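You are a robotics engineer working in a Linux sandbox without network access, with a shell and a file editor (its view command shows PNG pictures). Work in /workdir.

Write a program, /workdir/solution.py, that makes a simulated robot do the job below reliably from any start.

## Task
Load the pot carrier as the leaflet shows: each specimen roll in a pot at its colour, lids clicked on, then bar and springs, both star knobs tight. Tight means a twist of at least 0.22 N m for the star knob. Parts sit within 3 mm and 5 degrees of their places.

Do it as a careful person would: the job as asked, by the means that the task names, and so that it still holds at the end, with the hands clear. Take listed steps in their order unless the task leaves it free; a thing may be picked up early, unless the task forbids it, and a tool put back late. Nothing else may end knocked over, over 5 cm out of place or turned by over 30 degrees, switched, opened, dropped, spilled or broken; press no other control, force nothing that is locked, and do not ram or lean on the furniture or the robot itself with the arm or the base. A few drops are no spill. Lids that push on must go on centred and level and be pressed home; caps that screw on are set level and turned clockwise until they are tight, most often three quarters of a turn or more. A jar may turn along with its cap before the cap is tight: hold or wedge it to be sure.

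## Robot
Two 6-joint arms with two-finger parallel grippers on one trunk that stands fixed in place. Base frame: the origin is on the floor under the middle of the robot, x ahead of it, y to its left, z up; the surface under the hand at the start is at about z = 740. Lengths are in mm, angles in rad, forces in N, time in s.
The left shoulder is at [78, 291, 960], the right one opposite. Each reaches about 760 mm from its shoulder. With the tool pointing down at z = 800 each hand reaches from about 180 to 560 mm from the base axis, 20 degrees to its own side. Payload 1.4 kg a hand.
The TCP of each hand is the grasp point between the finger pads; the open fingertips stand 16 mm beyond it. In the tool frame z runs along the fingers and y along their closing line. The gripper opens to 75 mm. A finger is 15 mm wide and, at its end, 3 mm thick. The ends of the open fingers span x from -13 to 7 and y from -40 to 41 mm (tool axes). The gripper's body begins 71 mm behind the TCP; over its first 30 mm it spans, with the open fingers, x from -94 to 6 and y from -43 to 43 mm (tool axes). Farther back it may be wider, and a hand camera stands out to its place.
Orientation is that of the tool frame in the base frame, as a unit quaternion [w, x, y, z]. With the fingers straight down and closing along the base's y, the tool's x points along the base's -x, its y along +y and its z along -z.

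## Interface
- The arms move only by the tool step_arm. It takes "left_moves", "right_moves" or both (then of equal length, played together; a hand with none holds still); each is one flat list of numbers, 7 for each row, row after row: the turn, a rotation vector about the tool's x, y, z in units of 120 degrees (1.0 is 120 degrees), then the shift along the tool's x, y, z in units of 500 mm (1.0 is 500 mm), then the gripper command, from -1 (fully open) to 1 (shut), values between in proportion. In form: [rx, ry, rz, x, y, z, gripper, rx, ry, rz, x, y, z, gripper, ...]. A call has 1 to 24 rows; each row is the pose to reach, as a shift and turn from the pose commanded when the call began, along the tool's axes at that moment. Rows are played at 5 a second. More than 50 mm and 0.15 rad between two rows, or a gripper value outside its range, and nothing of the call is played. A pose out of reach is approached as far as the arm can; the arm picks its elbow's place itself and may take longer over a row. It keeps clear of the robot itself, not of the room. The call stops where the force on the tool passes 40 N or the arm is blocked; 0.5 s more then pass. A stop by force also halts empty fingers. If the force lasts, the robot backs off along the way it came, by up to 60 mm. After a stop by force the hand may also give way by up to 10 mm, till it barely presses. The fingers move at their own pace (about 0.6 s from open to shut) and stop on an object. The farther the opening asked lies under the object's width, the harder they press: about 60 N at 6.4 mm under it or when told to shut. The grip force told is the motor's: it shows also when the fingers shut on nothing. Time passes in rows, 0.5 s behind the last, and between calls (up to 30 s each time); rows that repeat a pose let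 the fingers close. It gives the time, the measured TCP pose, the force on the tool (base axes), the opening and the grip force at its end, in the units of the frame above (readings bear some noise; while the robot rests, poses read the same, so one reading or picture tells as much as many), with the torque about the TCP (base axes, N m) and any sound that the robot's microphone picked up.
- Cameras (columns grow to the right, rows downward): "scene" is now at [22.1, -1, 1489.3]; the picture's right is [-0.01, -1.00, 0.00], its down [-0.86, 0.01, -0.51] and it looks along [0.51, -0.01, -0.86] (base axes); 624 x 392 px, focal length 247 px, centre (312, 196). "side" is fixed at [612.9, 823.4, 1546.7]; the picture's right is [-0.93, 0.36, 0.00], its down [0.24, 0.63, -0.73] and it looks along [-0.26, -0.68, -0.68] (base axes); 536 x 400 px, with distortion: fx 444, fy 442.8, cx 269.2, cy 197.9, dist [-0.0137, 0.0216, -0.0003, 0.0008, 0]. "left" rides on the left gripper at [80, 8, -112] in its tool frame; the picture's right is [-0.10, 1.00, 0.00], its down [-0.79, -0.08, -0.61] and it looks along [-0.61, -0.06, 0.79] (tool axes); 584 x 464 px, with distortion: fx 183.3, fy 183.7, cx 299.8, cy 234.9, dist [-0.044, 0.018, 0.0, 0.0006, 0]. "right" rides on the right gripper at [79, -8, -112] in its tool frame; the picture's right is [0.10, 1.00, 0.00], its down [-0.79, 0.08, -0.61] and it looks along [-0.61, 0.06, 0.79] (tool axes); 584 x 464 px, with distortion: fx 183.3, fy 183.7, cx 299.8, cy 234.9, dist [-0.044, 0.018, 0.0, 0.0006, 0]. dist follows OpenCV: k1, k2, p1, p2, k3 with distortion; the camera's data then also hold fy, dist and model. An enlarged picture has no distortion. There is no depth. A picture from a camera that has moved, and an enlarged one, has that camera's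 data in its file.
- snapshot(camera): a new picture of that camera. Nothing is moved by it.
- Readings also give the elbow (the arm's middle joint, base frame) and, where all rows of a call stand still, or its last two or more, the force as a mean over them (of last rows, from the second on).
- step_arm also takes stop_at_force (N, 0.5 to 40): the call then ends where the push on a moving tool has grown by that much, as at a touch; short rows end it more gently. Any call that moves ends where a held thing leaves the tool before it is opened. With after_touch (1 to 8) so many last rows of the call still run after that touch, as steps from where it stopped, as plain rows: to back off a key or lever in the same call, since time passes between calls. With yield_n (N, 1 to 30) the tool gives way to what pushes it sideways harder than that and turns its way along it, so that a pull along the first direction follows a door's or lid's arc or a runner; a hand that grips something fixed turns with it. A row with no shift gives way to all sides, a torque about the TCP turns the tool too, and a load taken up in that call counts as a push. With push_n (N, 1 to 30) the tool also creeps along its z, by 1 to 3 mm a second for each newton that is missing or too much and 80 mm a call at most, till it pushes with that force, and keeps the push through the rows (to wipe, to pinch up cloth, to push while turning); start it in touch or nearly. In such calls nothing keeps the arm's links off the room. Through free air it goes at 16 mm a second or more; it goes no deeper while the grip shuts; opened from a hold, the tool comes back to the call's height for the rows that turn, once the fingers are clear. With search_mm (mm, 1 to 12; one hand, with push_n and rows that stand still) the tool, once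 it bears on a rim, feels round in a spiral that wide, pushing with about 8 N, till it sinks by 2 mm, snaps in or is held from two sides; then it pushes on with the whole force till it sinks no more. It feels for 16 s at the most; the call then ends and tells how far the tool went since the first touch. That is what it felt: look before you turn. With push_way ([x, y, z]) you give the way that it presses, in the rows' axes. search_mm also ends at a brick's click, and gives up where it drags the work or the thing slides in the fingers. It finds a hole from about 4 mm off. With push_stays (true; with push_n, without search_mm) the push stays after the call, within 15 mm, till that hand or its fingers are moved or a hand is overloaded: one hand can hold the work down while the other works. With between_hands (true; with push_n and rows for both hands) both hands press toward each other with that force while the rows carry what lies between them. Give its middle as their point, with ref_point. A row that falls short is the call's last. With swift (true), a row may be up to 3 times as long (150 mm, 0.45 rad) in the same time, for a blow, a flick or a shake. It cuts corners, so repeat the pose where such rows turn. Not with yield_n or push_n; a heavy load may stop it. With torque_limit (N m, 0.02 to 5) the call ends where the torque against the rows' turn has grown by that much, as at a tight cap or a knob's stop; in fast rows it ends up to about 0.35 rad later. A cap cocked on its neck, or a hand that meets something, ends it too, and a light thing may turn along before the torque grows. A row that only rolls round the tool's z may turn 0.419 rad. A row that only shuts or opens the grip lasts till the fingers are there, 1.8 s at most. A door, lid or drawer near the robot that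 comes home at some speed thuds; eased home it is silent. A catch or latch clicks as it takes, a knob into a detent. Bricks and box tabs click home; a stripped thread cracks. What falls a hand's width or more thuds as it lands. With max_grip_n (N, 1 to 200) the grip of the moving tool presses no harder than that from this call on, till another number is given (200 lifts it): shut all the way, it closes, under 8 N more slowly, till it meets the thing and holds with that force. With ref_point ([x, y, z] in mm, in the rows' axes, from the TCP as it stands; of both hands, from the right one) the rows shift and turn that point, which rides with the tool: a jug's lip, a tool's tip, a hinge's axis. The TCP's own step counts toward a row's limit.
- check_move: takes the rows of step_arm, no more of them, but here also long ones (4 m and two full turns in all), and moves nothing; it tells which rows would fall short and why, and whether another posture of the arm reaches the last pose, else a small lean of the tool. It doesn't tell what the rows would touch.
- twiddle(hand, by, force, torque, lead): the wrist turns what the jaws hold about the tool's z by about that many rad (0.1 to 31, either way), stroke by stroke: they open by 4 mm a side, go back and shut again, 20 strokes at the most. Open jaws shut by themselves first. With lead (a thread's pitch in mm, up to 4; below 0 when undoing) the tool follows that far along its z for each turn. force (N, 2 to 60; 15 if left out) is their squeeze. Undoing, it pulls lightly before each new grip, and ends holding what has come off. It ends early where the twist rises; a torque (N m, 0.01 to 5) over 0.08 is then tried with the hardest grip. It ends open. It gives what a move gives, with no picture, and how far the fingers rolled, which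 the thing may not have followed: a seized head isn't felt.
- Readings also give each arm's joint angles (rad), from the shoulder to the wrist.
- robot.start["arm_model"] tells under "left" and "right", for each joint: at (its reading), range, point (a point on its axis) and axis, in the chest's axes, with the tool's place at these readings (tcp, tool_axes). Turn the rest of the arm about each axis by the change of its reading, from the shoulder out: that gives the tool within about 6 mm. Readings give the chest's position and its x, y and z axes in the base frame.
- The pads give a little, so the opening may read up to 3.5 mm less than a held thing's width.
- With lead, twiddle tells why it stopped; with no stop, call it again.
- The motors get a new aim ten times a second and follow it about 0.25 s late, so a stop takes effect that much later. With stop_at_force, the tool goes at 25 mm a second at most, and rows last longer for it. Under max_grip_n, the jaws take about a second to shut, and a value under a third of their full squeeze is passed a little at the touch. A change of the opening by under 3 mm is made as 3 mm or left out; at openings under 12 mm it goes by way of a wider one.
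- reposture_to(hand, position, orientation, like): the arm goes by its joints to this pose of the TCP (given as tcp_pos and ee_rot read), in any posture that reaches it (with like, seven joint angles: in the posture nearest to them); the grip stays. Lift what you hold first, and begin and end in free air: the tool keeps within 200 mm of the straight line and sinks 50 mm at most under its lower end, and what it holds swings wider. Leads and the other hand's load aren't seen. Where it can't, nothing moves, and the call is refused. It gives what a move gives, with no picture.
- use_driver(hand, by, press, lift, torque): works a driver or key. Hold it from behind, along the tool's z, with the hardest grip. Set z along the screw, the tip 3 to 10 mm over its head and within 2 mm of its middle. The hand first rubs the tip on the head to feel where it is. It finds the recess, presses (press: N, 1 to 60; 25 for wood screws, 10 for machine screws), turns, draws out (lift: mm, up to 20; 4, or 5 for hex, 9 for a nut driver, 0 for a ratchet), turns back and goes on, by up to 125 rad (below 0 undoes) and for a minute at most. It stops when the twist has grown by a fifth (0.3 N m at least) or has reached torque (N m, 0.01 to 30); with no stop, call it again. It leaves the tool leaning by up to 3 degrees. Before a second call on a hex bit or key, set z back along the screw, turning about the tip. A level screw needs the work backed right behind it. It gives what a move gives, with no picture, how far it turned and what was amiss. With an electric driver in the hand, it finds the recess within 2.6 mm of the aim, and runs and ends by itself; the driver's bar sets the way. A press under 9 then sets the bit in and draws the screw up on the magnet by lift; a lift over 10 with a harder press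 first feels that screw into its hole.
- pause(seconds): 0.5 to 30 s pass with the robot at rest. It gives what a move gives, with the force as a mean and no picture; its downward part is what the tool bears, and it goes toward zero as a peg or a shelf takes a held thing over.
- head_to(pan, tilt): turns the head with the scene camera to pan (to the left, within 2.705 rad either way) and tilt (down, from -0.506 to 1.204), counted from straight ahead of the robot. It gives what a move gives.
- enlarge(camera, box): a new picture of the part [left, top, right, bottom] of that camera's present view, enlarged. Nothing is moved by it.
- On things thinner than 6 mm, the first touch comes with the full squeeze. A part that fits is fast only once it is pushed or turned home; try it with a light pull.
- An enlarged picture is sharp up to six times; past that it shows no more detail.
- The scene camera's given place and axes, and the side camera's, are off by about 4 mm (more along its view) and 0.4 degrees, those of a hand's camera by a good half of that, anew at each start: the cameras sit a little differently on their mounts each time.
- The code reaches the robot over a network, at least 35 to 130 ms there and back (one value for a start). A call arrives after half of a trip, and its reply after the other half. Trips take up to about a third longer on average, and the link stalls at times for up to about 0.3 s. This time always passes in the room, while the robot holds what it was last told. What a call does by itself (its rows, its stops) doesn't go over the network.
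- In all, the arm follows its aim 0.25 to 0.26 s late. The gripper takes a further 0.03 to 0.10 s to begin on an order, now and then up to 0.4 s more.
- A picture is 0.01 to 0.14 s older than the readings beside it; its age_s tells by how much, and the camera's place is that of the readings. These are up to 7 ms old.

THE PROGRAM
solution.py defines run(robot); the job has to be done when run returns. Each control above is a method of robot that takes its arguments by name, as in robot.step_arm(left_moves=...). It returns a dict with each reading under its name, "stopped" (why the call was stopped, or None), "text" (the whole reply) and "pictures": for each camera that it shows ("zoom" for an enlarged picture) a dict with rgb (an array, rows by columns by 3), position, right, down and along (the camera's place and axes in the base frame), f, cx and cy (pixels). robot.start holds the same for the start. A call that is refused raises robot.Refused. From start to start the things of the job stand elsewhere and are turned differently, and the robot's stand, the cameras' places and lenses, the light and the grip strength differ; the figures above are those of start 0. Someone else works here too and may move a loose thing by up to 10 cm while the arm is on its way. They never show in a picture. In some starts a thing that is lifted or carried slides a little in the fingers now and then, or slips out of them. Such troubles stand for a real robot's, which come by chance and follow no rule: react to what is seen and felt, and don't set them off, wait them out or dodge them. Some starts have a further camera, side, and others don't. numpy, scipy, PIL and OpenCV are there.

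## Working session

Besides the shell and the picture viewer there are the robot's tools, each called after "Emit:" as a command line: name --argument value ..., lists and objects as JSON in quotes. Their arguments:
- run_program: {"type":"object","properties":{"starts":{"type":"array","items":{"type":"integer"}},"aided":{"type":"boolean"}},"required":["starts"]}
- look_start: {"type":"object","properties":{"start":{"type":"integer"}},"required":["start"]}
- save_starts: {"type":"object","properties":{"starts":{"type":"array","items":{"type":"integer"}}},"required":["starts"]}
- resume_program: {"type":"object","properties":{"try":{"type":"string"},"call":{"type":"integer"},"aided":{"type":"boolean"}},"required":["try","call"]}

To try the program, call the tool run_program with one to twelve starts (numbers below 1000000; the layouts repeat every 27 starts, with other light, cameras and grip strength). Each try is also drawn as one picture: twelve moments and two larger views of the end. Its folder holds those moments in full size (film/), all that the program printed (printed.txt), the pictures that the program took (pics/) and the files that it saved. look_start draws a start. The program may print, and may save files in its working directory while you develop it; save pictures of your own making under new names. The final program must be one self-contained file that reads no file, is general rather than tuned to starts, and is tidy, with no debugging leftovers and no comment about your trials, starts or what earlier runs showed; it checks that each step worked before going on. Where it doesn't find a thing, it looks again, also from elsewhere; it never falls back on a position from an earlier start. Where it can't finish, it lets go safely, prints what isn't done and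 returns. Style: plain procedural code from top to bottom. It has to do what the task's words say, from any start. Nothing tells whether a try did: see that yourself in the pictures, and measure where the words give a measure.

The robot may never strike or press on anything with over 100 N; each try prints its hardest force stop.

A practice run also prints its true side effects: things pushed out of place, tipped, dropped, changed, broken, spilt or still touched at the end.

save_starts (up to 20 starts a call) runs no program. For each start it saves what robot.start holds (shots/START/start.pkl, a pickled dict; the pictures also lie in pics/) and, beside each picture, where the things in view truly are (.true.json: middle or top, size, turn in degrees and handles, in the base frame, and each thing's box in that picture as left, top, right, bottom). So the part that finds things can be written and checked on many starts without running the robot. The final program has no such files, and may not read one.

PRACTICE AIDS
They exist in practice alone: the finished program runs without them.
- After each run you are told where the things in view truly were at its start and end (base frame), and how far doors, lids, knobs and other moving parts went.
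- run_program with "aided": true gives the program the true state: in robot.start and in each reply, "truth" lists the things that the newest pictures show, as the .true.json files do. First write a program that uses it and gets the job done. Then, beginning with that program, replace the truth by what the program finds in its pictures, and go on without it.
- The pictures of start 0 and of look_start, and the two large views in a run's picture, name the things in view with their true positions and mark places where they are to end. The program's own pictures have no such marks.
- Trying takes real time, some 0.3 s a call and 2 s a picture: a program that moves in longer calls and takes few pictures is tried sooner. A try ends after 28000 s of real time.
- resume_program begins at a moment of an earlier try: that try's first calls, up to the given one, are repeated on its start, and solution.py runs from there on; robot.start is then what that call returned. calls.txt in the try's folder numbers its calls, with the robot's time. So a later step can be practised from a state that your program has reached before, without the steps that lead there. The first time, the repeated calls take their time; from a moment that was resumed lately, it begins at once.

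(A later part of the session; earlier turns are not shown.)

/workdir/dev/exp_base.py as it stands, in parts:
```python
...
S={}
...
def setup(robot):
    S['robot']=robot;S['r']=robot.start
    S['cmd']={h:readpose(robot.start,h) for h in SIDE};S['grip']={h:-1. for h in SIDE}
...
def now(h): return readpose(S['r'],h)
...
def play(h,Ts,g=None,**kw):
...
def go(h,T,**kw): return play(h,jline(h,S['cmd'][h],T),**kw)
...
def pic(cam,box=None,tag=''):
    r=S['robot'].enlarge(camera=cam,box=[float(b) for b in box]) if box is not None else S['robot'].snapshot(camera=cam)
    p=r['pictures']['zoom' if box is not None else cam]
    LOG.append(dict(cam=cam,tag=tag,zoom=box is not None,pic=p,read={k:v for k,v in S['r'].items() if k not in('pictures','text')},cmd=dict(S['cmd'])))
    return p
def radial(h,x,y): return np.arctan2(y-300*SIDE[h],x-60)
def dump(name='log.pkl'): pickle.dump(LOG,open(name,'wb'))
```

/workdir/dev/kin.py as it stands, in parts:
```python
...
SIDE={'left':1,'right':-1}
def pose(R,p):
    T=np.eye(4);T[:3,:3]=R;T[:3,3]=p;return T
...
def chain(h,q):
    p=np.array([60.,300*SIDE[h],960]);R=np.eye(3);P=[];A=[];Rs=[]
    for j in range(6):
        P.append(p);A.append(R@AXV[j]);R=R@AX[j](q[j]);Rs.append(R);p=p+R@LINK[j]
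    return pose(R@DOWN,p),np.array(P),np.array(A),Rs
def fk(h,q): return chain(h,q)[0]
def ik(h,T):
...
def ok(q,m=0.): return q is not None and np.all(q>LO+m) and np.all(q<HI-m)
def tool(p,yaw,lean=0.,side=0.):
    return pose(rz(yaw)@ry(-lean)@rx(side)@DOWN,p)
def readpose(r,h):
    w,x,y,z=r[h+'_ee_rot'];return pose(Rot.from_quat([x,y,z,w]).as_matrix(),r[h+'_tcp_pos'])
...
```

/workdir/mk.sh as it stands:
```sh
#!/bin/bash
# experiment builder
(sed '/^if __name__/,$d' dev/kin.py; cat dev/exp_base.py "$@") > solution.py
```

```bash
cd /workdir; d=$(ls -d runs/* | tail -1); echo $d; ls $d; cat $d/printed.txt | cut -c1-260
```

```text
runs/006_start3
calls.txt
film
film.png
log.pkl
pics
printed.txt
solution.py
left [-0.12  0.72  0.45  0.01  0.32 -0.34] []
right [-0.92 -0.52  1.05  0.01  0.13 -0.3 ] []
time_s: 6.3
left_tcp_pos: [102.1, 488.8, 1035.7]
left_ee_rot: [0.037, -0.622, 0.782, 0.033]
left_wrist_force: [-0.1, 0.7, 1.1]
left_moment: [0.07, 0.02, 0.0]
left_gripper_width: 74.9
left_gripper_force: 0.1
left_joint angles: [-1.347, -0.197, 0.0, 1.766, 1.471, 1.576, -0.003]
left_elbow: [53.2, 268.9, 1219.0]
right_tcp_pos: [101.3, -488.6, 1036.3]
right_ee_rot: [0.038, 0.626, 0.778, -0.032]
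right_wrist_force: [0.1, 0.5, -0.7]
right_moment: [-0.03, 0.02, 0.02]
right_gripper_width: 74.9
right_gripper_force: 0.0
right_joint angles: [-1.354, -0.197, 0.0, 1.765, 1.475, 1.573, 0.0]
right_elbow: [53.0, -269.0, 1218.9]
right joints allow a turn about the tool's z of: [2.269, -2.269]
chest position: [-0.1, -0.2, 960.0]
chest axes: [[1.0, 0.0, 0.0], [0.0, 1.0, 0.0], [0.0, 0.0, 1.0]]
head pan, tilt: [-0.082, 1.016]
every row is in reach
left hand would fall short: row 1 (row 1: joint 4 at its end (1 is at the shoulder); short by 381.0 mm and 0.0 rad; no clear posture reaches the last pose from here)
time_s: 7.5
left_tcp_pos: [102.0, 488.8, 1035.7]
left_ee_rot: [0.037, -0.622, 0.782, 0.033]
left_wrist_force: [0.1, 0.4, 0.6]
left_moment: [-0.01, 0.02, 0.0]
left_gripper_width: 74.9
left_gripper_force: 0.1
left_joint angles: [-1.347, -0.197, 0.0, 1.766, 1.471, 1.576, -0.003]
left_elbow: [53.2, 268.9, 1219.0]
right_tcp_pos: [101.3, -488.7, 1036.3]
right_ee_rot: [0.038, 0.626, 0.778, -0.032]
right_wrist_force: [-0.9, 0.2, 0.0]
right_moment: [-0.03, 0.03, 0.02]
right_gripper_width: 74.9
right_gripper_force: 0.1
right_joint angles: [-1.353, -0.197, 0.0, 1.765, 1.475, 1.574, 0.002]
right_elbow: [53.0, -269.0, 1218.9]
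chest position: [-0.1, -0.2, 960.0]
chest axes: [[1.0, 0.0, 0.0], [0.0, 1.0, 0.0], [0.0, 0.0, 1.0]]
head pan, tilt: [-0.079, 0.977] []
left [425.67 164.43 950.98] q [-0.37  0.27  0.06 -0.7   0.07  0.19] dq [-0.08 -0.17 -0.05  0.07  0.04 -0.02] e [-0.07 -0.53  1.32 -0.06 -0.15 -0.12] [-1.5, 1.2, 0.5] 2.1
left [387.36 -27.69 975.3 ] q [-0.82  0.51 -0.36 -0.57  0.22  0.45] dq [-0.06 -0.34  0.71 -0.73 -0.28 -0.01] e [-0.76 -1.01 -0.9  -0.38 -0.13 -0.2 ] [-1.5, 2.2, 0.0] 0.9
left [479.76 199.27 977.99] q [-0.33  0.22  0.1  -0.92  0.37  0.49] dq [ 0.09  0.41 -0.39  0.14 -0.03 -0.11] e [ 0.84  0.13 -1.39  0.2   0.34 -0.06] [-0.1, 0.4, 1.1] 1.1
left [460.66  66.32 995.38] q [-0.54  0.34 -0.13 -0.83  0.07  0.09] dq [ 0.3  -0.01 -0.01  0.08 -0.26  0.08] e [ 0.74  1.28  0.72 -0.3   0.13  0.23] [-1.3, 1.1, -1.6] 0.9
left [419.07  57.09 946.14] q [-0.55  0.3   0.08 -0.92 -0.19 -0.32] dq [ 0.15  0.41 -0.2   0.14 -0.21  0.08] e [ 0.23  0.21 -2.34  0.05  0.55  0.  ] [-0.9, -0.2, 0.1] 0.7
left [554.72  -8.13 955.56] q [-0.52  0.9  -0.85 -0.69 -0.17 -0.23] dq [-0.36 -0.97  1.63 -0.95  0.12  0.01] e [-2.92 -1.77  0.94  0.05 -0.25 -0.29] [-4.6, 2.5, -2.4] 1.0
left [490.56 101.26 996.43] q [-0.48  0.33 -0.09 -0.92  0.18  0.22] dq [ 0.01  0.18  0.31 -0.34 -0.11 -0.3 ] e [ 0.04 -0.76 -2.53  0.13  0.19 -0.28] [-1.6, 1.2, -1.4] 0.8
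left [570.97 124.9  938.05] q [-0.41  0.74 -0.53 -0.74  0.4   0.59] dq [ 0.05 -0.3  -0.01  0.39 -0.42 -0.07] e [-1.27 -0.8   2.05 -0.34  0.1  -0.25] [1.3, -0.3, -0.5] 0.8
left [504.8    0.42 994.65] q [-0.59  0.77 -0.82 -0.51 -0.02 -0.03] dq [ 0.22 -0.68  1.31 -0.83  0.13  0.38] e [ 0.1   1.58 -0.35 -0.13 -0.07  0.6 ] [3.9, -2.2, 2.3] 1.1
left [520.12  55.12 932.84] q [-0.57  0.65 -0.36 -0.82  0.4   0.6 ] dq [-0.04  0.4  -0.19  0.25 -0.33 -0.26] e [-0.72 -1.22 -2.34  0.16  0.44 -0.45] [2.3, -1.5, 0.9] 1.0
left [469.52  51.88 969.36] q [-0.54  0.35 -0.02 -1.01 -0.03 -0.03] dq [-0.38  0.37 -0.44  0.54  0.27  0.19] e [-1.12 -1.78 -1.46  0.3   0.39 -0.08] [3.2, -0.6, 1.1] 0.9
left [442.84 170.91 938.72] q [-0.33  0.55 -0.3  -0.41  0.    0.  ] dq [-0.28 -0.37  0.55 -0.33 -0.13  0.32] e [-1.64 -2.41 -0.32 -0.28 -0.08 -0.07] [-2.7, 0.6, -1.4] 0.8
left [532.39  84.06 969.23] q [-0.43  0.63 -0.48 -0.72  0.    0.  ] dq [ 0.3  -0.38  0.53 -0.08 -0.12 -0.03] e [-0.89  2.94  0.47 -0.04  0.06  0.17] [-3.8, 2.0, -1.0] 0.7
left [487.35 152.71 997.14] q [-0.34  0.48 -0.39 -0.52  0.05  0.11] dq [-0.38 -0.07  0.68 -0.73  0.23  0.06] e [-0.45 -2.81 -2.54  0.2  -0.11 -0.24] [-2.0, 0.9, -1.0] 0.6
left [523.68  94.42 940.18] q [-0.44  0.56 -0.24 -0.9   0.11  0.16] dq [ 0.19 -0.02 -0.17 -0.05 -0.39 -0.18] e [ 1.62  0.68  1.42 -0.34 -0.17 -0.06] [2.0, -1.8, 1.4] 0.6
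left [460.3   10.16 991.69] q [-0.67  0.51 -0.36 -0.72  0.2   0.3 ] dq [ 0.39  0.28  0.48 -0.38 -0.52 -0.63] e [ 1.2   1.64 -5.29  0.22  0.43 -0.41] [-1.0, 0.6, -1.2] 0.7
right [ 469.52 -318.68  942.79] q [-0.04  0.51 -0.25 -0.47  0.05  0.22] dq [ 0.23 -0.46  0.91 -0.74 -0.23 -0.47] e [-1.32  0.88 -0.99 -0.09 -0.13 -0.43] [1.3, 0.5, 1.1] 2.0
right [ 591.21 -233.65  994.8 ] q [ 0.12  0.61 -0.5  -0.78  0.03  0.04] dq [ 0.1  -0.45  0.87 -0.39  0.05  0.24] e [-1.51  0.85 -0.3  -0.06 -0.15  0.46] [3.5, 1.1, 0.8] 0.9
right [ 423.43 -162.84  969.3 ] q [ 0.4   0.05  0.33 -1.   -0.13 -0.18] dq [-0.1   0.14 -0.09  0.19  0.18  0.44] e [-0.03 -0.36 -0.6  -0.19  0.09  0.32] [1.4, 0.1, 0.3] 0.8
right [ 430.47 -196.77  936.23] q [ 0.25  0.28  0.11 -0.73  0.14  0.37] dq [ 0.09 -0.27  0.28 -0.24 -0.16 -0.14] e [-0.27 -0.13  0.77 -0.   -0.28 -0.05] [1.1, 1.0, 0.6] 0.8
right [528.56 -61.67 998.48] q [ 0.49  0.75 -0.81 -0.47 -0.1  -0.16] dq [ 0.12 -0.28  0.34 -0.21  0.11 -0.07] e [-1.06  1.67  1.02  0.26 -0.19  0.28] [-0.1, -0.7, -0.4] 0.9
right [ 463.12 -108.75  943.66] q [ 0.46  0.42 -0.08 -0.8  -0.09 -0.19] dq [ 0.19  0.32 -0.21  0.09  0.15  0.17] e [-0.02  1.25 -1.06  0.01  0.16  0.23] [1.7, 1.4, 0.4] 0.7
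right [ 426.08 -160.9   980.81] q [ 0.3   0.58 -0.51 -0.1  -0.03 -0.81] dq [ 0.09 -0.33  0.3  -0.27 -0.08  0.22] e [-0.28 -0.2   0.49  0.01 -0.21  0.24] [-1.5, 0.6, -0.2] 1.1
right [ 482.72 -287.12  993.88] q [ 0.03  0.46 -0.38 -0.41  0.02  0.07] dq [ 0.27  0.18 -0.04  0.16 -0.48 -0.14] e [-0.32  0.82 -1.38 -0.41  0.26 -0.03] [1.9, 0.2, 1.9] 1.0
right [ 530.48 -111.28  964.22] q [ 0.34  0.61 -0.43 -0.7   0.22  0.37] dq [ 0.17 -0.1   0.01  0.23 -0.33 -0.37] e [-1.38 -0.02  0.28 -0.25  0.2  -0.41] [-3.0, -0.2, -0.6] 1.0
right [ 427.57 -310.38  963.69] q [-0.05  0.03  0.34 -0.93  0.09  0.14] dq [-0.02  0.54 -1.02  0.66  0.07  0.23] e [ 2.03  0.38  1.71 -0.02  0.15  0.33] [1.1, 0.1, 0.0] 0.9
right [ 536.74 -230.33  934.57] q [ 0.12  0.42  0.01 -1.06  0.12  0.16] dq [-0.25 -0.13  0.03  0.44  0.06 -0.16] e [-1.54 -1.57  0.23  0.11  0.45 -0.24] [-2.4, -0.2, -0.7] 0.8
right [ 479.27 -144.64  984.68] q [ 0.42  0.24  0.07 -0.97 -0.24 -0.3 ] dq [ 0.09  0.29 -0.06 -0.46 -0.09  0.06] e [ 1.23  1.44 -1.18 -0.12 -0.12  0.04] [0.1, -1.0, -0.1] 0.7
right [ 587.79 -143.79  945.77] q [ 0.34  0.88 -0.83 -0.54 -0.28 -0.47] dq [-0.12 -0.83  0.91 -0.05  0.37  0.44] e [-1.99 -1.21  2.93  0.03  0.1   0.41] [-5.0, -0.9, -1.4] 0.7
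right [ 510.96 -255.9   963.33] q [ 0.06  0.3   0.06 -0.98  0.14  0.2 ] dq [ 0.14  0.13  0.08 -0.28 -0.54 -0.38] e [ 0.74  0.1  -1.53 -0.22 -0.03 -0.45] [2.3, 0.4, 0.1] 0.9
right [481.76 -79.17 960.  ] q [ 0.49  0.72 -0.65 -0.38 -0.13 -0.4 ] dq [-0.07  0.41 -1.06  0.7   0.05  0.35] e [ 0.94 -0.23  1.5  -0.07  0.1   0.19] [-3.9, -1.5, -1.1] 0.8
right [532.44 -91.9  977.88] q [ 0.39  0.53 -0.33 -0.85  0.11  0.14] dq [ 0.03  0.65 -0.68  0.58  0.02 -0.  ] e [ 0.06  0.3  -2.98 -0.19  0.6   0.05] [-0.9, -0.3, -0.5] 0.9
```

```bash
cd /workdir; cat > dev/mont.py <<'E'
import cv2,numpy as np
def mont(ims,cols,name='/workdir/m.png',scale=1.,rgb=True):
    ims=[cv2.resize(i,None,fx=scale,fy=scale,interpolation=cv2.INTER_AREA if scale<1 else cv2.INTER_CUBIC) if scale!=1 else i for i in ims]
    H=max(i.shape[0] for i in ims);W=max(i.shape[1] for i in ims)
    rows=(len(ims)+cols-1)//cols
    out=np.zeros((rows*H,cols*W,3),np.uint8)
    for k,i in enumerate(ims):
        if i.ndim==2: i=np.dstack([i]*3)
        out[k//cols*H:k//cols*H+i.shape[0],k%cols*W:k%cols*W+i.shape[1]]=i
    cv2.imwrite(name,out[...,::-1] if rgb else out)
E
python3 -c "
import sys;sys.path.insert(0,'dev')
import pickle;from mont import *
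L=pickle.load(open('runs/006_start3/log.pkl','rb'))
c=[l['pic']['rgb'] for l in L if l['tag'][:3]=='cal']
mont([c[0],c[1],c[22],c[23],c[32],c[33]],2)
print({k:v for k,v in L[-1]['pic'].items() if k!='rgb'})
print({k:v for k,v in L[-2]['pic'].items() if k!='rgb'})
"
```

```text
{'position': array([ 425.8, -168.7, 1017.3]), 'right': array([-0.6018,  0.7968, -0.0545]), 'down': array([0.1827, 0.2037, 0.9618]), 'along': array([ 0.7775,  0.5688, -0.2682]), 'f': 399.6, 'cx': 291.9, 'cy': 234.1, 'age_s': 0.043}
{'position': array([ 425.8, -168.7, 1017.3]), 'right': array([-0.602 ,  0.7967, -0.0544]), 'down': array([0.1827, 0.2037, 0.9618]), 'along': array([ 0.7774,  0.569 , -0.2681]), 'f': 183.3, 'cx': 299.8, 'cy': 234.9, 'fy': 183.7, 'dist': array([-0.044 ,  0.018 ,  0.    ,  0.0006,  0.    ]), 'model': 'radial', 'age_s': 0.016}
```

View /workdir/m.png

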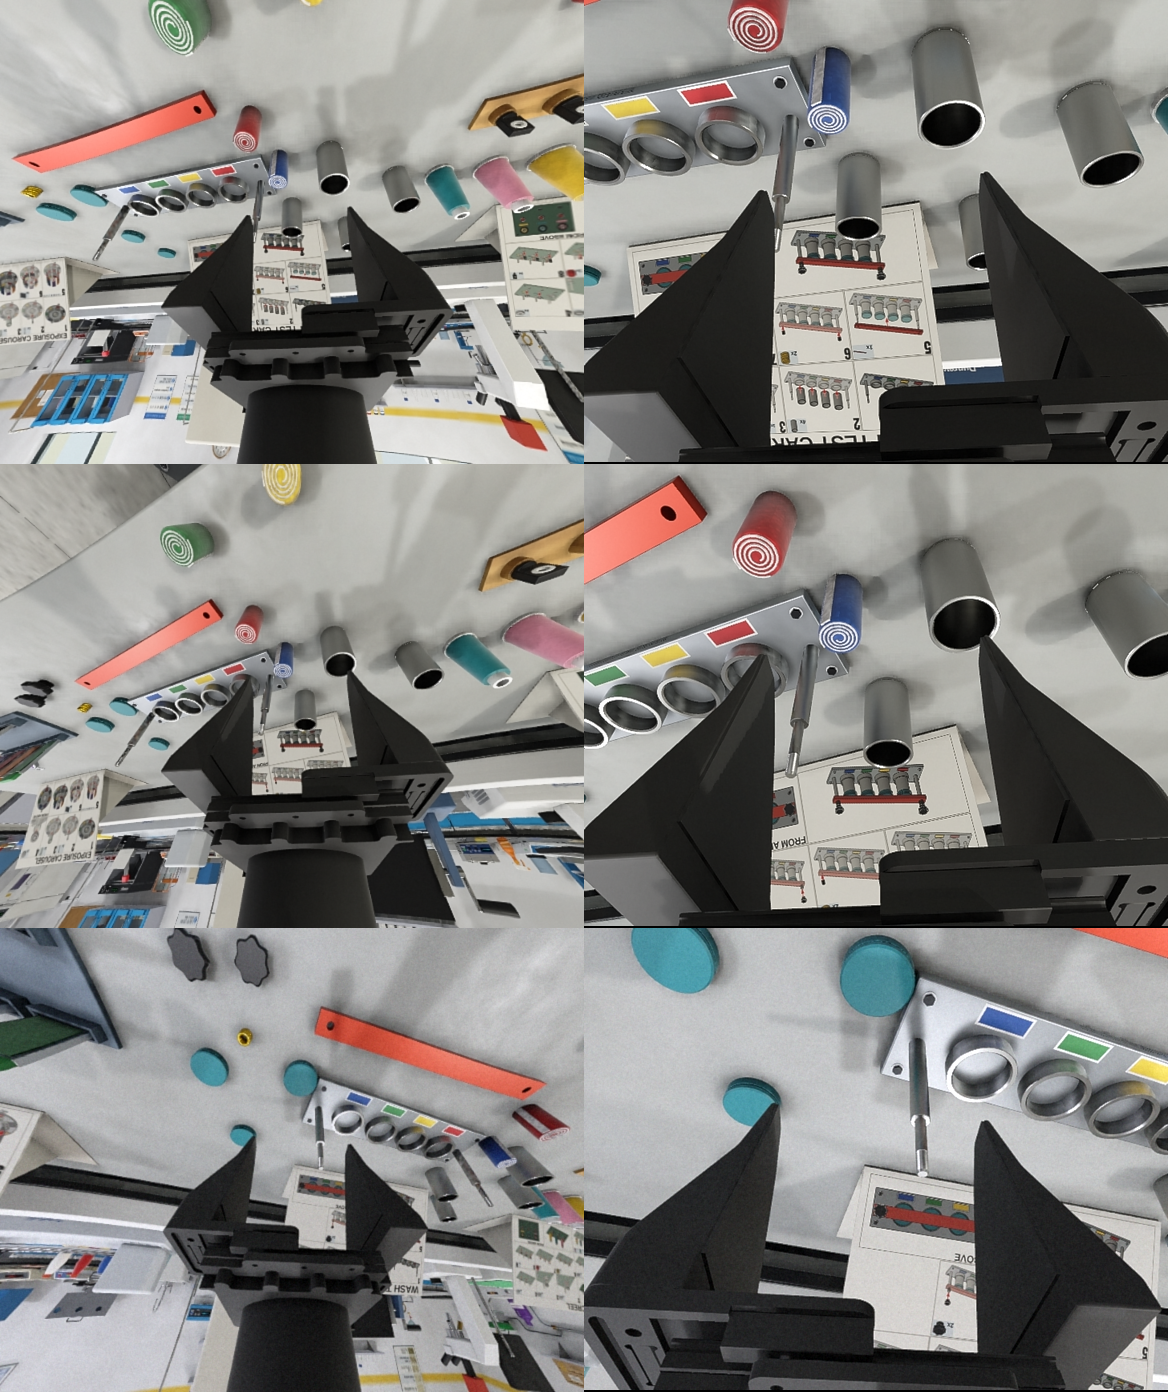

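```bash
cd /workdir; cat > dev/sfm.py <<'E'
import sys;sys.path.insert(0,'/workdir/dev')
import pickle,cv2,numpy as np,itertools
import scipy.sparse as sp, scipy.sparse.linalg as spl
from kin import *
np.set_printoptions(precision=2,suppress=True,linewidth=170)
def Kof(p): return np.array([[p['f'],0,p['cx']],[0,p.get('fy',p['f']),p['cy']],[0,0,1]])
def camT(p):
    R=np.array([p['right'],p['down'],p['along']]).T;u,_,v=np.linalg.svd(R);return pose(u@v,p['position'])
PIX=0.5  # picture coords = index + PIX
def norm(p,uv):
    uv=np.asarray(uv,float).reshape(-1,1,2)+PIX
    d=np.array(p.get('dist',np.zeros(5)),float)
    return cv2.undistortPointsIter(uv,Kof(p),d,None,None,(3,30,1e-9)).reshape(-1,2)
sift=cv2.SIFT_create(contrastThreshold=.02,enable_precise_upscale=True)
def feats(p,mask=None):
    g=cv2.cvtColor(p['rgb'],cv2.COLOR_RGB2GRAY)
    k,d=sift.detectAndCompute(g,mask)
    d=np.sqrt(d/d.sum(1,keepdims=True))
    return norm(p,[x.pt for x in k]),d.astype(np.float32)
def grip_mask(pics):
    st=np.max([cv2.GaussianBlur(cv2.cvtColor(p['rgb'],cv2.COLOR_RGB2GRAY),(0,0),1) for p in pics],0)
    sd=np.std([cv2.cvtColor(p['rgb'],cv2.COLOR_RGB2GRAY).astype(float) for p in pics],0)
    m=((st<130)&(sd<30)).astype(np.uint8);m=cv2.dilate(cv2.morphologyEx(m,cv2.MORPH_CLOSE,np.ones((15,15))),np.ones((13,13)))
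    return (1-m)*255
def tri(Ts,xs):
    A=np.zeros((3,3));b=np.zeros(3)
    for T,x in zip(Ts,xs):
        d=T[:3,:3]@np.r_[x,1];d/=np.linalg.norm(d);M=np.eye(3)-np.outer(d,d);A+=M;b+=M@T[:3,3]
    return np.linalg.solve(A+1e-9*np.eye(3),b)
def skew(v):
    v=np.atleast_2d(v);S=np.zeros((len(v),3,3));S[:,0,1]=-v[:,2];S[:,0,2]=v[:,1];S[:,1,0]=v[:,2];S[:,1,2]=-v[:,0];S[:,2,0]=-v[:,1];S[:,2,1]=v[:,0];return S
def ba(T,T0,sig,X,ci,pi,x,f,c,iters=15):
    nc=len(T)
    for it in range(iters):
        R=T[ci,:3,:3];d=X[pi]-T[ci,:3,3];Y=np.einsum('nji,nj->ni',R,d);z=Y[:,2:]
        r=(Y[:,:2]/z-x)*f[:,None];e=np.linalg.norm(r,axis=1);w=1/np.sqrt(1+(e/c)**2)/.4*(z[:,0]>20)
        D=np.zeros((len(r),2,3));D[:,0,0]=D[:,1,1]=1/z[:,0];D[:,:,2]=-Y[:,:2]/z**2;D*=(f*w)[:,None,None]
        Jx=D@R.transpose(0,2,1);Jc=np.concatenate([-Jx,Jx@skew(d)],2);rw=r*w[:,None]
        U=np.zeros((nc,6,6));np.add.at(U,ci,Jc.transpose(0,2,1)@Jc);V=np.zeros((len(X),3,3));np.add.at(V,pi,Jx.transpose(0,2,1)@Jx)
        gc=np.zeros((nc,6));np.add.at(gc,ci,np.einsum('nij,ni->nj',Jc,rw));gp=np.zeros((len(X),3));np.add.at(gp,pi,np.einsum('nij,ni->nj',Jx,rw))
        for k in range(nc):
            e0=np.r_[T[k,:3,3]-T0[k,:3,3],Rot.from_matrix(T[k,:3,:3]@T0[k,:3,:3].T).as_rotvec()];U[k]+=np.diag(1/sig[k]**2);gc[k]+=e0/sig[k]**2
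        V+=np.eye(3)*(1e-7+1e-4*np.trace(V,axis1=1,axis2=2)/3)[:,None,None];Vi=np.linalg.inv(V)
        Wb=Jc.transpose(0,2,1)@Jx
        rows=(ci[:,None,None]*6+np.arange(6)[:,None])+np.zeros((1,1,3),int);cols=(pi[:,None,None]*3+np.arange(3))+np.zeros((1,6,1),int)
        W=sp.csr_matrix((Wb.ravel(),(rows.ravel(),cols.ravel())),shape=(nc*6,len(X)*3))
        Vs=sp.bsr_matrix((Vi,np.arange(len(X)),np.arange(len(X)+1)))
        WV=W@Vs;Sc=sp.block_diag(U).toarray()-(WV@W.T).toarray()
        dc=np.linalg.solve(Sc,-gc.ravel()+WV@gp.ravel());dp=Vs@(-gp.ravel()-W.T@dc)
        X=X+dp.reshape(-1,3);dc=dc.reshape(-1,6)
        for k in range(nc): T[k,:3,3]+=dc[k,:3];T[k,:3,:3]=Rot.from_rotvec(dc[k,3:]).as_matrix()@T[k,:3,:3]
    return T,X,e
def solve(L):
    """L: log entries; entries with same cam and same reading time share a pose"""
    keys={};views=[]
    for l in L:
        k=(l['cam'],l['read']['time_s']);keys.setdefault(k,len(keys));l['ci']=keys[k]
    T0=np.zeros((len(keys),4,4));sig=np.zeros((len(keys),6))
    masks={h:grip_mask([l['pic'] for l in L if l['cam']==h and not l['zoom']]) for h in SIDE if any(l['cam']==h for l in L)}
    for l in L:
        T0[l['ci']]=camT(l['pic']);sig[l['ci']]=[15]*3+[.08]*3 if l['cam'] in SIDE else [4]*3+[.007]*3
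        m=masks.get(l['cam'])
        if m is not None and l['zoom']:
            uu,vv=np.meshgrid(np.arange(584),np.arange(464));p=l['pic'];s=183.3/p['f']
            m=cv2.remap(m,((uu-p['cx'])*s+299.8).astype('f4'),((vv-p['cy'])*s+234.9).astype('f4'),0)
        views.append(feats(l['pic'],m))
    par={}
    def find(a):
        while par.setdefault(a,a)!=a: a=par[a]
        return a
    for i,j in itertools.combinations(range(len(L)),2):
        if L[i]['ci']==L[j]['ci']: continue
        s=views[i][1]@views[j][1].T;o=s.argmax(1);b=s[np.arange(len(s)),o].copy();mut=s.argmax(0)[o]==np.arange(len(s));s[np.arange(len(s)),o]=-1
        g=np.where(mut&(np.sqrt(np.maximum(2-2*b,0))<.8*np.sqrt(2-2*s.max(1))))[0]
        if len(g)<15: continue
        a,b=views[i][0][g],views[j][0][o[g]]
        E,m=cv2.findEssentialMat(a,b,np.eye(3),cv2.RANSAC,.999,.8/200)
        if m is None or m.sum()<15: continue
        for k in g[m.ravel()>0]: par[find((i,k))]=find((j,o[k]))
    tr={}
    for a in list(par): tr.setdefault(find(a),[]).append(a)
    tr=[t for t in tr.values() if len({i for i,_ in t})==len(t) and len({L[i]['ci'] for i,_ in t})>=3]
    T=T0.copy()
    for c in (10,4,1.5,.8,.5):
        X=[];ci=[];pi=[];x=[];f=[]
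        for t in tr:
            Ts=[T[L[i]['ci']] for i,_ in t];xs=[views[i][0][k] for i,k in t];P=tri(Ts,xs)
            if min((P-a[:3,3])@a[:3,2] for a in Ts)<60: continue
            for (i,k) in t: ci.append(L[i]['ci']);pi.append(len(X));x.append(views[i][0][k]);f.append(min(L[i]['pic']['f'],500))
            X.append(P)
        ci,pi,x,f,X=map(np.array,(ci,pi,x,f,X))
        T,X,e=ba(T,T0,sig,X,ci,pi,x,f,c,8)
    print('tracks',len(X),'obs',len(e),'median',np.median(e),'per cam',np.bincount(ci[e<1]))
    for l in L: l['T']=T[l['ci']];l['n']=int(((ci==l['ci'])&(e<1)).sum())
    return X
if __name__=='__main__':
    d=sys.argv[1];L=pickle.load(open(d+'/log.pkl','rb'))
    solve(L);pickle.dump(L,open(d+'/ba.pkl','wb'))
    for l in L:
        if l['zoom']: continue
        T0=camT(l['pic']);T=l['T'];s=''
        if l['cam'] in SIDE:
            M=readpose(l['read'],l['cam']);Tt=T@np.linalg.inv(T0)@M;s=f"tcp {Tt[:3,3]-M[:3,3]} rot(tool) {np.degrees(Rot.from_matrix(M[:3,:3].T@Tt[:3,:3]).as_rotvec())}"
        print(l['cam'],l['n'],T[:3,3]-T0[:3,3],np.degrees(Rot.from_matrix(T[:3,:3]@T0[:3,:3].T).as_rotvec()),s)
E
time python3 dev/sfm.py runs/006_start3
```

```text
tracks 2072 obs 11034 median 0.27985888139508325 per cam [156 218 250 257 329 147 156 347 240 236 226 289 158 290 323 305 330 155 323 356 108 382 318 181 231 200 295 337 324 235 355 240 270]
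scene 156 [ 8.08  2.98 -8.86] [ 0.34  0.15 -0.16] 
left 218 [ -3.62 -12.07   5.91] [-0.67  0.21  2.69] tcp [-2.7  -7.64  5.79] rot(tool) [-0.36  0.09 -2.76]
left 250 [-3.63 -4.66  2.68] [-0.37  0.45  2.52] tcp [-2.14 -0.09  2.07] rot(tool) [-0.71  0.29 -2.47]
left 257 [-1.78 -9.39  7.97] [-1.55 -0.46  1.98] tcp [-2.51 -5.93  8.2 ] rot(tool) [ 0.01 -0.01 -2.55]
left 329 [-6.09 -9.95  5.94] [-0.92  1.02  2.47] tcp [-4.31 -5.67  4.84] rot(tool) [-0.42  0.54 -2.74]
left 147 [-10.14 -11.1    7.31] [0.03 1.58 2.63] tcp [-6.84 -7.81  5.29] rot(tool) [-0.32  0.96 -2.9 ]
left 156 [-14.47  -9.47   7.78] [-0.37  1.9   2.21] tcp [-11.92  -6.44   5.59] rot(tool) [-0.06  1.05 -2.74]
left 347 [ -5.27 -10.64   6.28] [-1.44  0.57  1.86] tcp [-4.56 -7.31  5.82] rot(tool) [-0.01  0.29 -2.41]
left 240 [-6.34 -7.34  8.02] [-1.32 -0.41  1.97] tcp [-7.09 -3.9   8.23] rot(tool) [-0.09 -0.03 -2.41]
left 236 [-11.13  -9.41   3.69] [-0.37  1.29  2.51] tcp [-8.89 -5.35  1.93] rot(tool) [-0.46  0.84 -2.68]
left 226 [-4.94 -5.04  6.8 ] [-1.13 -0.08  1.99] tcp [-5.23 -1.34  6.78] rot(tool) [-0.29  0.07 -2.27]
left 289 [ -7.87 -10.82   6.86] [-0.8   1.44  2.2 ] tcp [-5.85 -7.28  5.29] rot(tool) [-0.21  0.76 -2.63]
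left 158 [ -6.33 -13.78   5.79] [0.1  0.27 2.88] tcp [-4.95 -9.13  5.31] rot(tool) [-0.47  0.27 -2.84]
left 290 [ -9.7  -11.85   7.15] [-0.93  1.02  2.45] tcp [-8.14 -7.87  6.08] rot(tool) [-0.24  0.55 -2.75]
left 323 [ -6.55 -13.66   5.03] [-0.78  0.5   2.49] tcp [-5.74 -9.57  4.46] rot(tool) [-0.27  0.33 -2.62]
left 305 [-6.48 -9.63  7.99] [-1.15  0.74  2.49] tcp [-5.43 -5.23  7.17] rot(tool) [-0.33  0.42 -2.79]
left 330 [-6.08 -7.19  4.44] [-0.84  0.75  2.24] tcp [-4.88 -3.21  3.56] rot(tool) [-0.41  0.45 -2.43]
right 155 [-11.73   8.39   3.04] [ 0.31 -1.86  1.42] tcp [-9.46 11.39  6.47] rot(tool) [-0.29 -1.89 -1.39]
right 323 [-15.25   4.97   5.28] [-0.35 -1.69  1.12] tcp [-14.81   7.28   8.9 ] rot(tool) [-0.19 -1.6  -1.27]
right 356 [-8.41  4.95  6.54] [-0.05 -1.73  1.25] tcp [-7.85  7.72 10.37] rot(tool) [-0.46 -1.69 -1.22]
right 108 [-8.2   8.31  5.44] [ 0.26 -2.18  1.44] tcp [-7.29 10.86  9.14] rot(tool) [ 0.51 -1.9  -1.73]
right 382 [-12.21   1.4    4.67] [ 0.1  -1.66  1.41] tcp [-11.79   4.41   8.19] rot(tool) [-0.39 -1.61 -1.42]
right 318 [-10.11   4.07   6.59] [ 0.17 -1.66  1.58] tcp [-9.41  7.47 10.08] rot(tool) [-0.49 -1.65 -1.53]
right 181 [-14.6    3.16   2.4 ] [ 0.92 -1.77  1.64] tcp [-10.35   7.19   4.39] rot(tool) [-1.74 -1.1  -1.56]
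right 231 [-12.23   7.03   2.21] [ 0.18 -1.77  1.35] tcp [-10.25   9.91   5.73] rot(tool) [-0.43 -1.79 -1.27]
right 200 [-11.15   5.34   6.15] [ 0.08 -2.32  1.18] tcp [-11.     7.21   9.82] rot(tool) [ 0.68 -1.74 -1.81]
right 295 [-9.23  8.72  4.93] [-0.34 -1.94  1.4 ] tcp [-8.09 11.49  9.06] rot(tool) [-0.26 -1.88 -1.48]
right 337 [-12.47   6.54   7.58] [-0.34 -1.96  1.09] tcp [-11.96   8.62  11.5 ] rot(tool) [ 0.1  -1.76 -1.43]
right 324 [-11.69   3.93   6.52] [-0.12 -1.52  1.41] tcp [-11.17   7.13  10.02] rot(tool) [-0.77 -1.52 -1.18]
right 235 [-17.41   3.05   7.19] [ 0.14 -1.32  1.59] tcp [-15.81   6.7   10.08] rot(tool) [-1.18 -1.26 -1.14]
right 355 [-11.7    7.88   6.41] [-0.41 -1.94  1.17] tcp [-11.28  10.12  10.25] rot(tool) [ 0.07 -1.73 -1.51]
right 240 [-12.08   1.68   4.97] [ 0.58 -1.49  1.58] tcp [-10.54   5.59   8.09] rot(tool) [-0.95 -1.53 -1.34]
right 270 [-11.85   4.66   6.11] [-0.15 -2.14  1.26] tcp [-12.06   6.9    9.89] rot(tool) [ 0.27 -1.72 -1.78]
real	1m28.363s
user	2m35.697s
sys	0m2.191s
```

```bash
cd /workdir; cat > dev/fitk.py <<'E'
from sfm import *
from scipy.optimize import least_squares
def se3(v): return pose(Rot.from_rotvec(v[3:]).as_matrix(),v[:3])
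def grav(h,q,load=0.):
    T,P,A,Rs=chain(h,q)
    com=[(P[1]+P[2])/2,(P[2]+P[3])/2,P[3],P[4],P[5]+Rs[5]@[-10,0,-70],T[:3,3]];m=[1.2,1.,.35,.35,.75,load];link=[1,2,3,4,5,5]
    return np.array([sum(mm*A[j]@np.cross(c-P[j],[0,0,-9.81e-3]) for mm,c,l in zip(m,com,link) if l>=j) for j in range(6)])
if __name__=='__main__':
  L=[l for l in pickle.load(open(sys.argv[1]+'/ba.pkl','rb')) if not l['zoom'] and l['cam'] in SIDE]
  prev={}
  for l in L:
    h=l['cam'];l['M']=readpose(l['read'],h);l['q']=ik(h,l['M']);l['X']=np.linalg.inv(l['M'])@camT(l['pic']);l['g']=grav(h,l['q']);l['dq']=ik(h,l['cmd'][h])-l['q']
    l['dir']=np.sign(l['q']-prev.get(h,l['q']));prev[h]=l['q']
  def model(v,l,use):
    h=l['cam'];w=v[7:].reshape(2,-1)[int(h=='right')]
    q=l['q']+w[:6]+use[0]*w[12:18]*l['g']+use[1]*w[18:24]*l['dir']+use[2]*w[24:30]*l['dq']
    T=se3(v[:6])@fk(h,q)@l['X']@se3(w[6:12]);T[:3,3]+=(T[:3,3]-[500,0,900])*v[6];return T
  sg=np.r_[[8]*3,[.01]*3,.02,np.tile(np.r_[[.04]*6,[2.5]*3,[.005]*3,[.01]*6,[.01]*6,[1]*6],2)]
  for use in ((0,0,0),(1,0,0),(1,1,0),(1,0,1),(1,1,1)):
    def res(v):
        out=[]
        for l in L:
            T=model(v,l,use);out.append(np.r_[(T[:3,3]-l['T'][:3,3])/.5,np.degrees(Rot.from_matrix(T[:3,:3]@l['T'][:3,:3].T).as_rotvec())/.08])
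        return np.r_[np.ravel(out),v/sg]
    s=least_squares(res,np.zeros(len(sg)),x_scale=sg);v=s.x
    r=s.fun[:6*len(L)].reshape(-1,6)*np.r_[[.5]*3,[.08]*3]
    print(use,'rms',np.sqrt((r**2).mean(0)),'gauge',v[:3],np.degrees(v[3:6]),round(v[6],4))
    for w in v[7:].reshape(2,-1): print('   off',np.degrees(w[:6]),'cam',w[6:9],np.degrees(w[9:12]),'\n      comp',np.degrees(w[12:18]),'dir',np.degrees(w[18:24]),'dq',w[24:])
  print(np.array([l['g'] for l in L]).std(0),np.array([l['g'] for l in L]).mean(0))
E
python3 dev/fitk.py runs/006_start3
```

```text
(0, 0, 0) rms [0.33 0.43 0.32 0.06 0.1  0.14] gauge [ 0.33 13.48  9.33] [ 0.51 -1.02 -1.05] -0.0397
   off [ 0.6   0.68 -0.15  0.6  -0.01  3.4 ] cam [ 1.53 -0.58  4.71] [ 0.14 -0.17 -0.24] 
      comp [-0. -0.  0. -0.  0. -0.] dir [-0.  0. -0.  0. -0. -0.] dq [-0. -0. -0.  0.  0.  0.]
   off [ 0.67  0.91 -0.24 -1.58  0.23  1.91] cam [-2.27  0.9  -3.04] [0.25 0.05 0.08] 
      comp [0. 0. 0. 0. 0. 0.] dir [0. 0. 0. 0. 0. 0.] dq [0. 0. 0. 0. 0. 0.]
(1, 0, 0) rms [0.34 0.39 0.29 0.04 0.04 0.11] gauge [ 1.36 13.68  9.02] [ 0.53 -1.01 -1.1 ] -0.039
   off [ 0.6   0.06  0.6   0.69 -0.01  3.47] cam [ 1.44 -1.46  5.57] [-0.09 -0.15 -0.22] 
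      comp [ 0.    0.04 -0.13  0.47  1.52 -0.01] dir [-0. -0.  0. -0.  0.  0.] dq [ 0. -0.  0. -0.  0. -0.]
   off [ 0.75  0.48 -0.57 -1.39  0.27  1.88] cam [-1.96  0.05 -2.2 ] [ 0.13 -0.01  0.02] 
      comp [0.   0.03 0.05 0.31 1.48 0.  ] dir [0. 0. 0. 0. 0. 0.] dq [0. 0. 0. 0. 0. 0.]
(1, 1, 0) rms [0.29 0.27 0.28 0.03 0.04 0.07] gauge [ 1.58 13.8   8.39] [ 0.52 -1.04 -1.06] -0.0377
   off [ 0.57  0.06  0.38  0.65 -0.01  3.48] cam [ 1.31 -1.    5.63] [ 0.01 -0.14 -0.22] 
      comp [-0.    0.05 -0.1   0.44  0.8  -0.  ] dir [-0.06 -0.03 -0.    0.01 -0.06 -0.05] dq [-0.  0.  0.  0. -0. -0.]
   off [ 0.7   0.49 -0.44 -1.44  0.3   1.87] cam [-1.94  0.5  -2.46] [ 0.18 -0.01  0.03] 
      comp [-0.    0.04  0.02  0.3   0.86  0.  ] dir [-0.06 -0.04 -0.03 -0.01 -0.07 -0.07] dq [0. 0. 0. 0. 0. 0.]
(1, 0, 1) rms [0.34 0.36 0.27 0.05 0.04 0.09] gauge [ 1.51 13.65  8.83] [ 0.53 -1.02 -1.07] -0.0383
   off [ 0.58 -0.03  0.9   0.55 -0.    3.47] cam [ 1.47 -0.77  5.23] [-0.05 -0.15 -0.23] 
      comp [-0.    0.06 -0.17  0.44  1.41 -0.  ] dir [ 0. -0.  0. -0. -0.  0.] dq [-0.26 -0.13 -0.07 -0.04 -0.06 -0.13]
   off [ 0.74  0.46 -0.33 -1.45  0.27  1.86] cam [-1.96  0.16 -2.4 ] [ 0.16 -0.02  0.02] 
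      comp [0.   0.03 0.01 0.34 1.32 0.  ] dir [ 0. -0.  0. -0. -0. -0.] dq [ 0.01 -0.07 -0.06 -0.02 -0.06 -0.16]
(1, 1, 1) rms [0.27 0.27 0.29 0.03 0.03 0.07] gauge [ 1.28 13.3   8.5 ] [ 0.5  -1.02 -1.08] -0.0375
   off [ 0.58 -0.08  0.47  0.55  0.02  3.48] cam [ 1.36 -0.54  5.49] [ 0.02 -0.13 -0.22] 
      comp [-0.    0.06 -0.09  0.39  0.76 -0.  ] dir [-0.06  0.03  0.02  0.02 -0.06 -0.05] dq [-0.01 -0.23 -0.15 -0.11 -0.01 -0.03]
   off [ 0.73  0.48 -0.45 -1.48  0.32  1.86] cam [-1.92  0.49 -2.35] [ 0.18 -0.02  0.02] 
      comp [0.   0.03 0.03 0.29 0.85 0.  ] dir [-0.07 -0.04 -0.03 -0.01 -0.07 -0.07] dq [ 0.13 -0.01 -0.02  0.01  0.06  0.02]
[0.   1.41 0.19 0.19 0.06 0.  ] [ 0.    8.94  5.35  0.56 -0.02 -0.  ]
```

```bash
cd /workdir
cat > dev/exp2.py <<'E'
def zoom_on(cam,P,mm,tag):
    p=S['last'][cam]
    if cam in SIDE: T=now(cam)@S['X'][cam]
    else: T=pose(np.array([p['right'],p['down'],p['along']]).T,p['position'])
    Y=T[:3,:3].T@(np.array(P)-T[:3,3]);H,W=p['rgb'].shape[:2]
    if Y[2]<10: return
    u,v=p['f']*Y[:2]/Y[2]+[p['cx'],p['cy']];h=max(H/12,p['f']*mm/Y[2]/2);w=h*W/H
    if not(0<u<W and 0<v<H): return
    u=np.clip(u,w,W-w);v=np.clip(v,h,H-h)
    return pic(cam,[u-w,v-h,u+w,v+h],tag)
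def run(robot):
    setup(robot)
    S['last']=dict(robot.start['pictures'])
    S['X']={h:np.linalg.inv(now(h))@pose(np.array([S['last'][h][k] for k in('right','down','along')]).T,S['last'][h]['position']) for h in SIDE}
    park={h:fk(h,[SIDE[h]*1.35,-.2,.2,-.1,0,0]) for h in SIDE}
    for h in SIDE: go(h,park[h])
    S['last']['scene']=pic('scene',tag='survey')
    th=robot.start['truth']
    for y in (-130,-10,110): zoom_on('scene',[385,y+90,760],100,'survey');zoom_on('scene',[290,y*1.3+90,750],100,'survey')
    # gripper from several sides
    h='left'
    for yaw,lean,side,p in [(-1.57,0,0,[400,130,1020]),(-1.57,0,.6,[330,130,1020]),(0,.6,0,[450,200,1000]),(-1.57,0,-.6,[450,130,1040]),(0,0,0,[400,230,980]),(-1.57,1.2,0,[350,-100,1100]),(1.2,0,0,[400,260,980])]:
        T=tool(p,yaw,lean,side)
        if not ok(ik(h,T)): continue
        go(h,T);c=T[:3,3]+T[:3,:3]@[0,0,-90]
        pic(h,tag='cal')
        for cam in('scene','side'): zoom_on(cam,c,330,'grip');zoom_on(cam,T[:3,3]+T[:3,:3]@[-20,0,-25],120,'grip')
    for g in (-1,-.5,0,.5,1):
        play(h,[S['cmd'][h]]*2,g);pic(h,tag='fing');pic(h,[220,190,380,317],tag='fing')
    play(h,[S['cmd'][h]]*2,-1)
    for h,views in (('left',[(370,240,930,-.3,0),(400,120,925,-.4,.0),(420,230,900,.3,.3),(330,150,930,-1.5,.3),(400,330,900,-.9,.2),(450,300,900,0,.3),(330,280,900,-.5,.1)]),('right',[(380,-50,925,.6,.15),(300,-150,850,.6,0),(400,-200,850,0,.5),(280,-50,850,1.,.3),(400,-100,900,1.4,.2),(450,-200,830,.3,.3)])):
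        for x,y,z,yaw,lean in views:
            T=tool([x,y,z],yaw,lean)
            if not ok(ik(h,T)): print('no',x,y);continue
            go(h,tool([*S['cmd'][h][:3,3][:2],960],radial(h,*S['cmd'][h][:2,3]),.3))
            go(h,tool([x,y,960],radial(h,x,y),.3))
            go(h,T);pic(h,tag='cal');pic(h,[170,60,430,267],'calz')
            c=now(h)@S['X'][h]
            near=[np.array(t['centre']) for t in th if 'bar' not in t['name']]+[np.array(a) for a in([400,215,760],[390,130,760],[380,0,760],[405,250,850],[365,-80,850],[255,-65,754],[312,255,754])]
            near.sort(key=lambda P:np.linalg.norm(P-c[:3,3]))
            for P in near[:4]: zoom_on(h,P,100,'close')
        go(h,tool([*S['cmd'][h][:3,3][:2],960],radial(h,*S['cmd'][h][:2,3]),.3));go(h,park[h])
    dump()
E
./mk.sh dev/exp2.py; python3 - <<'E'
import pickle,numpy as np
d=pickle.load(open('/workdir/shots/2/start.pkl','rb'));p=d['pictures']['scene']
for u,v in ((311,166),(378,188),(291,172),(394,207)):
    r=p['along']+p['right']*(u-p['cx'])/p['f']+p['down']*(v-p['cy'])/p['f'];print(p['position']+r*(755-p['position'][2])/r[2])
E
```

```text
[485.86761015 165.81012146 755.        ]
[467.38558023 -69.09925809 755.        ]
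[442.88611957 223.37126946 755.        ]
[ 414.26548765 -129.47552078  755.        ]
```

```bash
cd /workdir; python3 - <<'E'
s=open('dev/exp2.py').read()
s=s.replace("for y in (-130,-10,110): zoom_on('scene',[385,y+90,760],100,'survey');zoom_on('scene',[290,y*1.3+90,750],100,'survey')",
"for k in (-140,-50,50,140): zoom_on('scene',[462+k*.17,45+k,790],100,'survey');zoom_on('scene',[283-k*.19,96+k,750],100,'survey')\n    for t in th: zoom_on('scene',t['centre'],100,'survey')")
s=s.replace("([400,215,760],[390,130,760],[380,0,760],[405,250,850],[365,-80,850],[255,-65,754],[312,255,754])","([485,200,760],[470,100,760],[450,0,760],[430,-100,760],[490,215,860],[430,-120,860],[315,-69,754],[251,261,754])")
s=s.replace("(('left',[(370,240,930,-.3,0),(400,120,925,-.4,.0),(420,230,900,.3,.3),(330,150,930,-1.5,.3),(400,330,900,-.9,.2),(450,300,900,0,.3),(330,280,900,-.5,.1)]),('right',[(380,-50,925,.6,.15),(300,-150,850,.6,0),(400,-200,850,0,.5),(280,-50,850,1.,.3),(400,-100,900,1.4,.2),(450,-200,830,.3,.3)]))",
"(('left',[(470,220,930,-.3,0.1),(450,110,900,-.4,.1),(460,230,925,.3,.5),(450,150,930,-1.5,.3),(430,350,880,-.9,.2),(490,330,880,0,.3),(330,280,860,-.5,.1),(440,60,830,-.3,.3)]),('right',[(420,-100,925,.6,.15),(300,-150,830,.6,0),(400,-200,830,0,.5),(270,-130,800,0,.6),(430,-20,850,.9,.2),(440,-130,920,-.3,.4),(520,-220,800,.3,.5)]))")
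open('dev/exp2.py','w').write(s)
E
./mk.sh dev/exp2.py
```

```text
(no output)
```

Emit:
run_program --starts '[2]' --aided true

```text
start 2: the program ran to its end; ended at 148 s after 197 calls; force stops 0; side effects: none; picture: runs/007_start2/film.png
truly, at the start (base frame, mm): small test pot middle [504.0, 453.0, 780.0], turned -80.0 degrees; red specimen roll middle [329.0, 345.0, 772.0], turned -94.0 degrees; small test pot middle [439.0, 380.0, 780.0], turned 178.0 degrees; yellow specimen roll middle [266.0, 537.0, 772.0], turned 88.0 degrees; small test pot middle [607.0, 385.0, 780.0], turned 146.0 degrees; green specimen roll middle [493.0, 300.0, 772.0], turned -43.0 degrees; small test pot middle [551.0, 151.0, 780.0], turned 102.0 degrees; blue specimen roll middle [379.0, 269.0, 772.0], turned -86.0 degrees; clamp bar middle [283.0, 96.0, 747.0], turned -79.0 degrees; clamp spring middle [230.0, -241.0, 750.0], turned -57.0 degrees; clamp spring middle [393.0, -199.0, 750.0], turned -109.0 degrees; test pot lid middle [324.0, -166.0, 748.0], turned -87.0 degrees; test pot lid middle [523.0, -225.0, 748.0], turned -74.0 degrees; test pot lid middle [585.0, -74.0, 748.0], turned -118.0 degrees; test pot lid middle [629.0, -260.0, 748.0], turned -35.0 degrees; star knob middle [251.0, -133.0, 752.0], turned -74.0 degrees
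truly, at the end (base frame, mm): small test pot middle [504.0, 453.0, 780.0], turned -80.0 degrees; red specimen roll middle [329.0, 345.0, 772.0], turned -94.0 degrees; small test pot middle [439.0, 380.0, 780.0], turned 178.0 degrees; yellow specimen roll middle [266.0, 537.0, 772.0], turned 88.0 degrees; small test pot middle [607.0, 385.0, 780.0], turned 146.0 degrees; green specimen roll middle [493.0, 300.0, 772.0], turned -43.0 degrees; small test pot middle [551.0, 151.0, 780.0], turned 102.0 degrees; blue specimen roll middle [379.0, 269.0, 772.0], turned -86.0 degrees; clamp bar middle [283.0, 96.0, 747.0], turned -79.0 degrees; clamp spring middle [230.0, -241.0, 750.0], turned -57.0 degrees; clamp spring middle [393.0, -199.0, 750.0], turned -109.0 degrees; test pot lid middle [324.0, -166.0, 748.0], turned -87.0 degrees; test pot lid middle [523.0, -225.0, 748.0], turned -74.0 degrees; test pot lid middle [585.0, -74.0, 748.0], turned -118.0 degrees; test pot lid middle [629.0, -260.0, 748.0], turned -35.0 degrees; star knob middle [251.0, -133.0, 752.0], turned -74.0 degrees
```

```bash
cd /workdir; cat runs/007_start2/printed.txt; python3 -c "
import sys;sys.path.insert(0,'dev')
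import pickle;from mont import *
L=pickle.load(open('runs/007_start2/log.pkl','rb'))
c=[(i,l['pic']['rgb'].copy()) for i,l in enumerate(L) if l['tag']=='close']
for i,im in c: cv2.putText(im,str(i),(5,50),0,2,(255,0,255),4)
mont([x for _,x in c],9,scale=.35)
c=[(i,l['pic']['rgb'].copy()) for i,l in enumerate(L) if l['tag']=='grip']
for i,im in c: cv2.putText(im,str(i),(5,50),0,2,(255,0,255),4)
mont([x for _,x in c],6,'m1.png',scale=.45)
"
```

```text
(no output)
```

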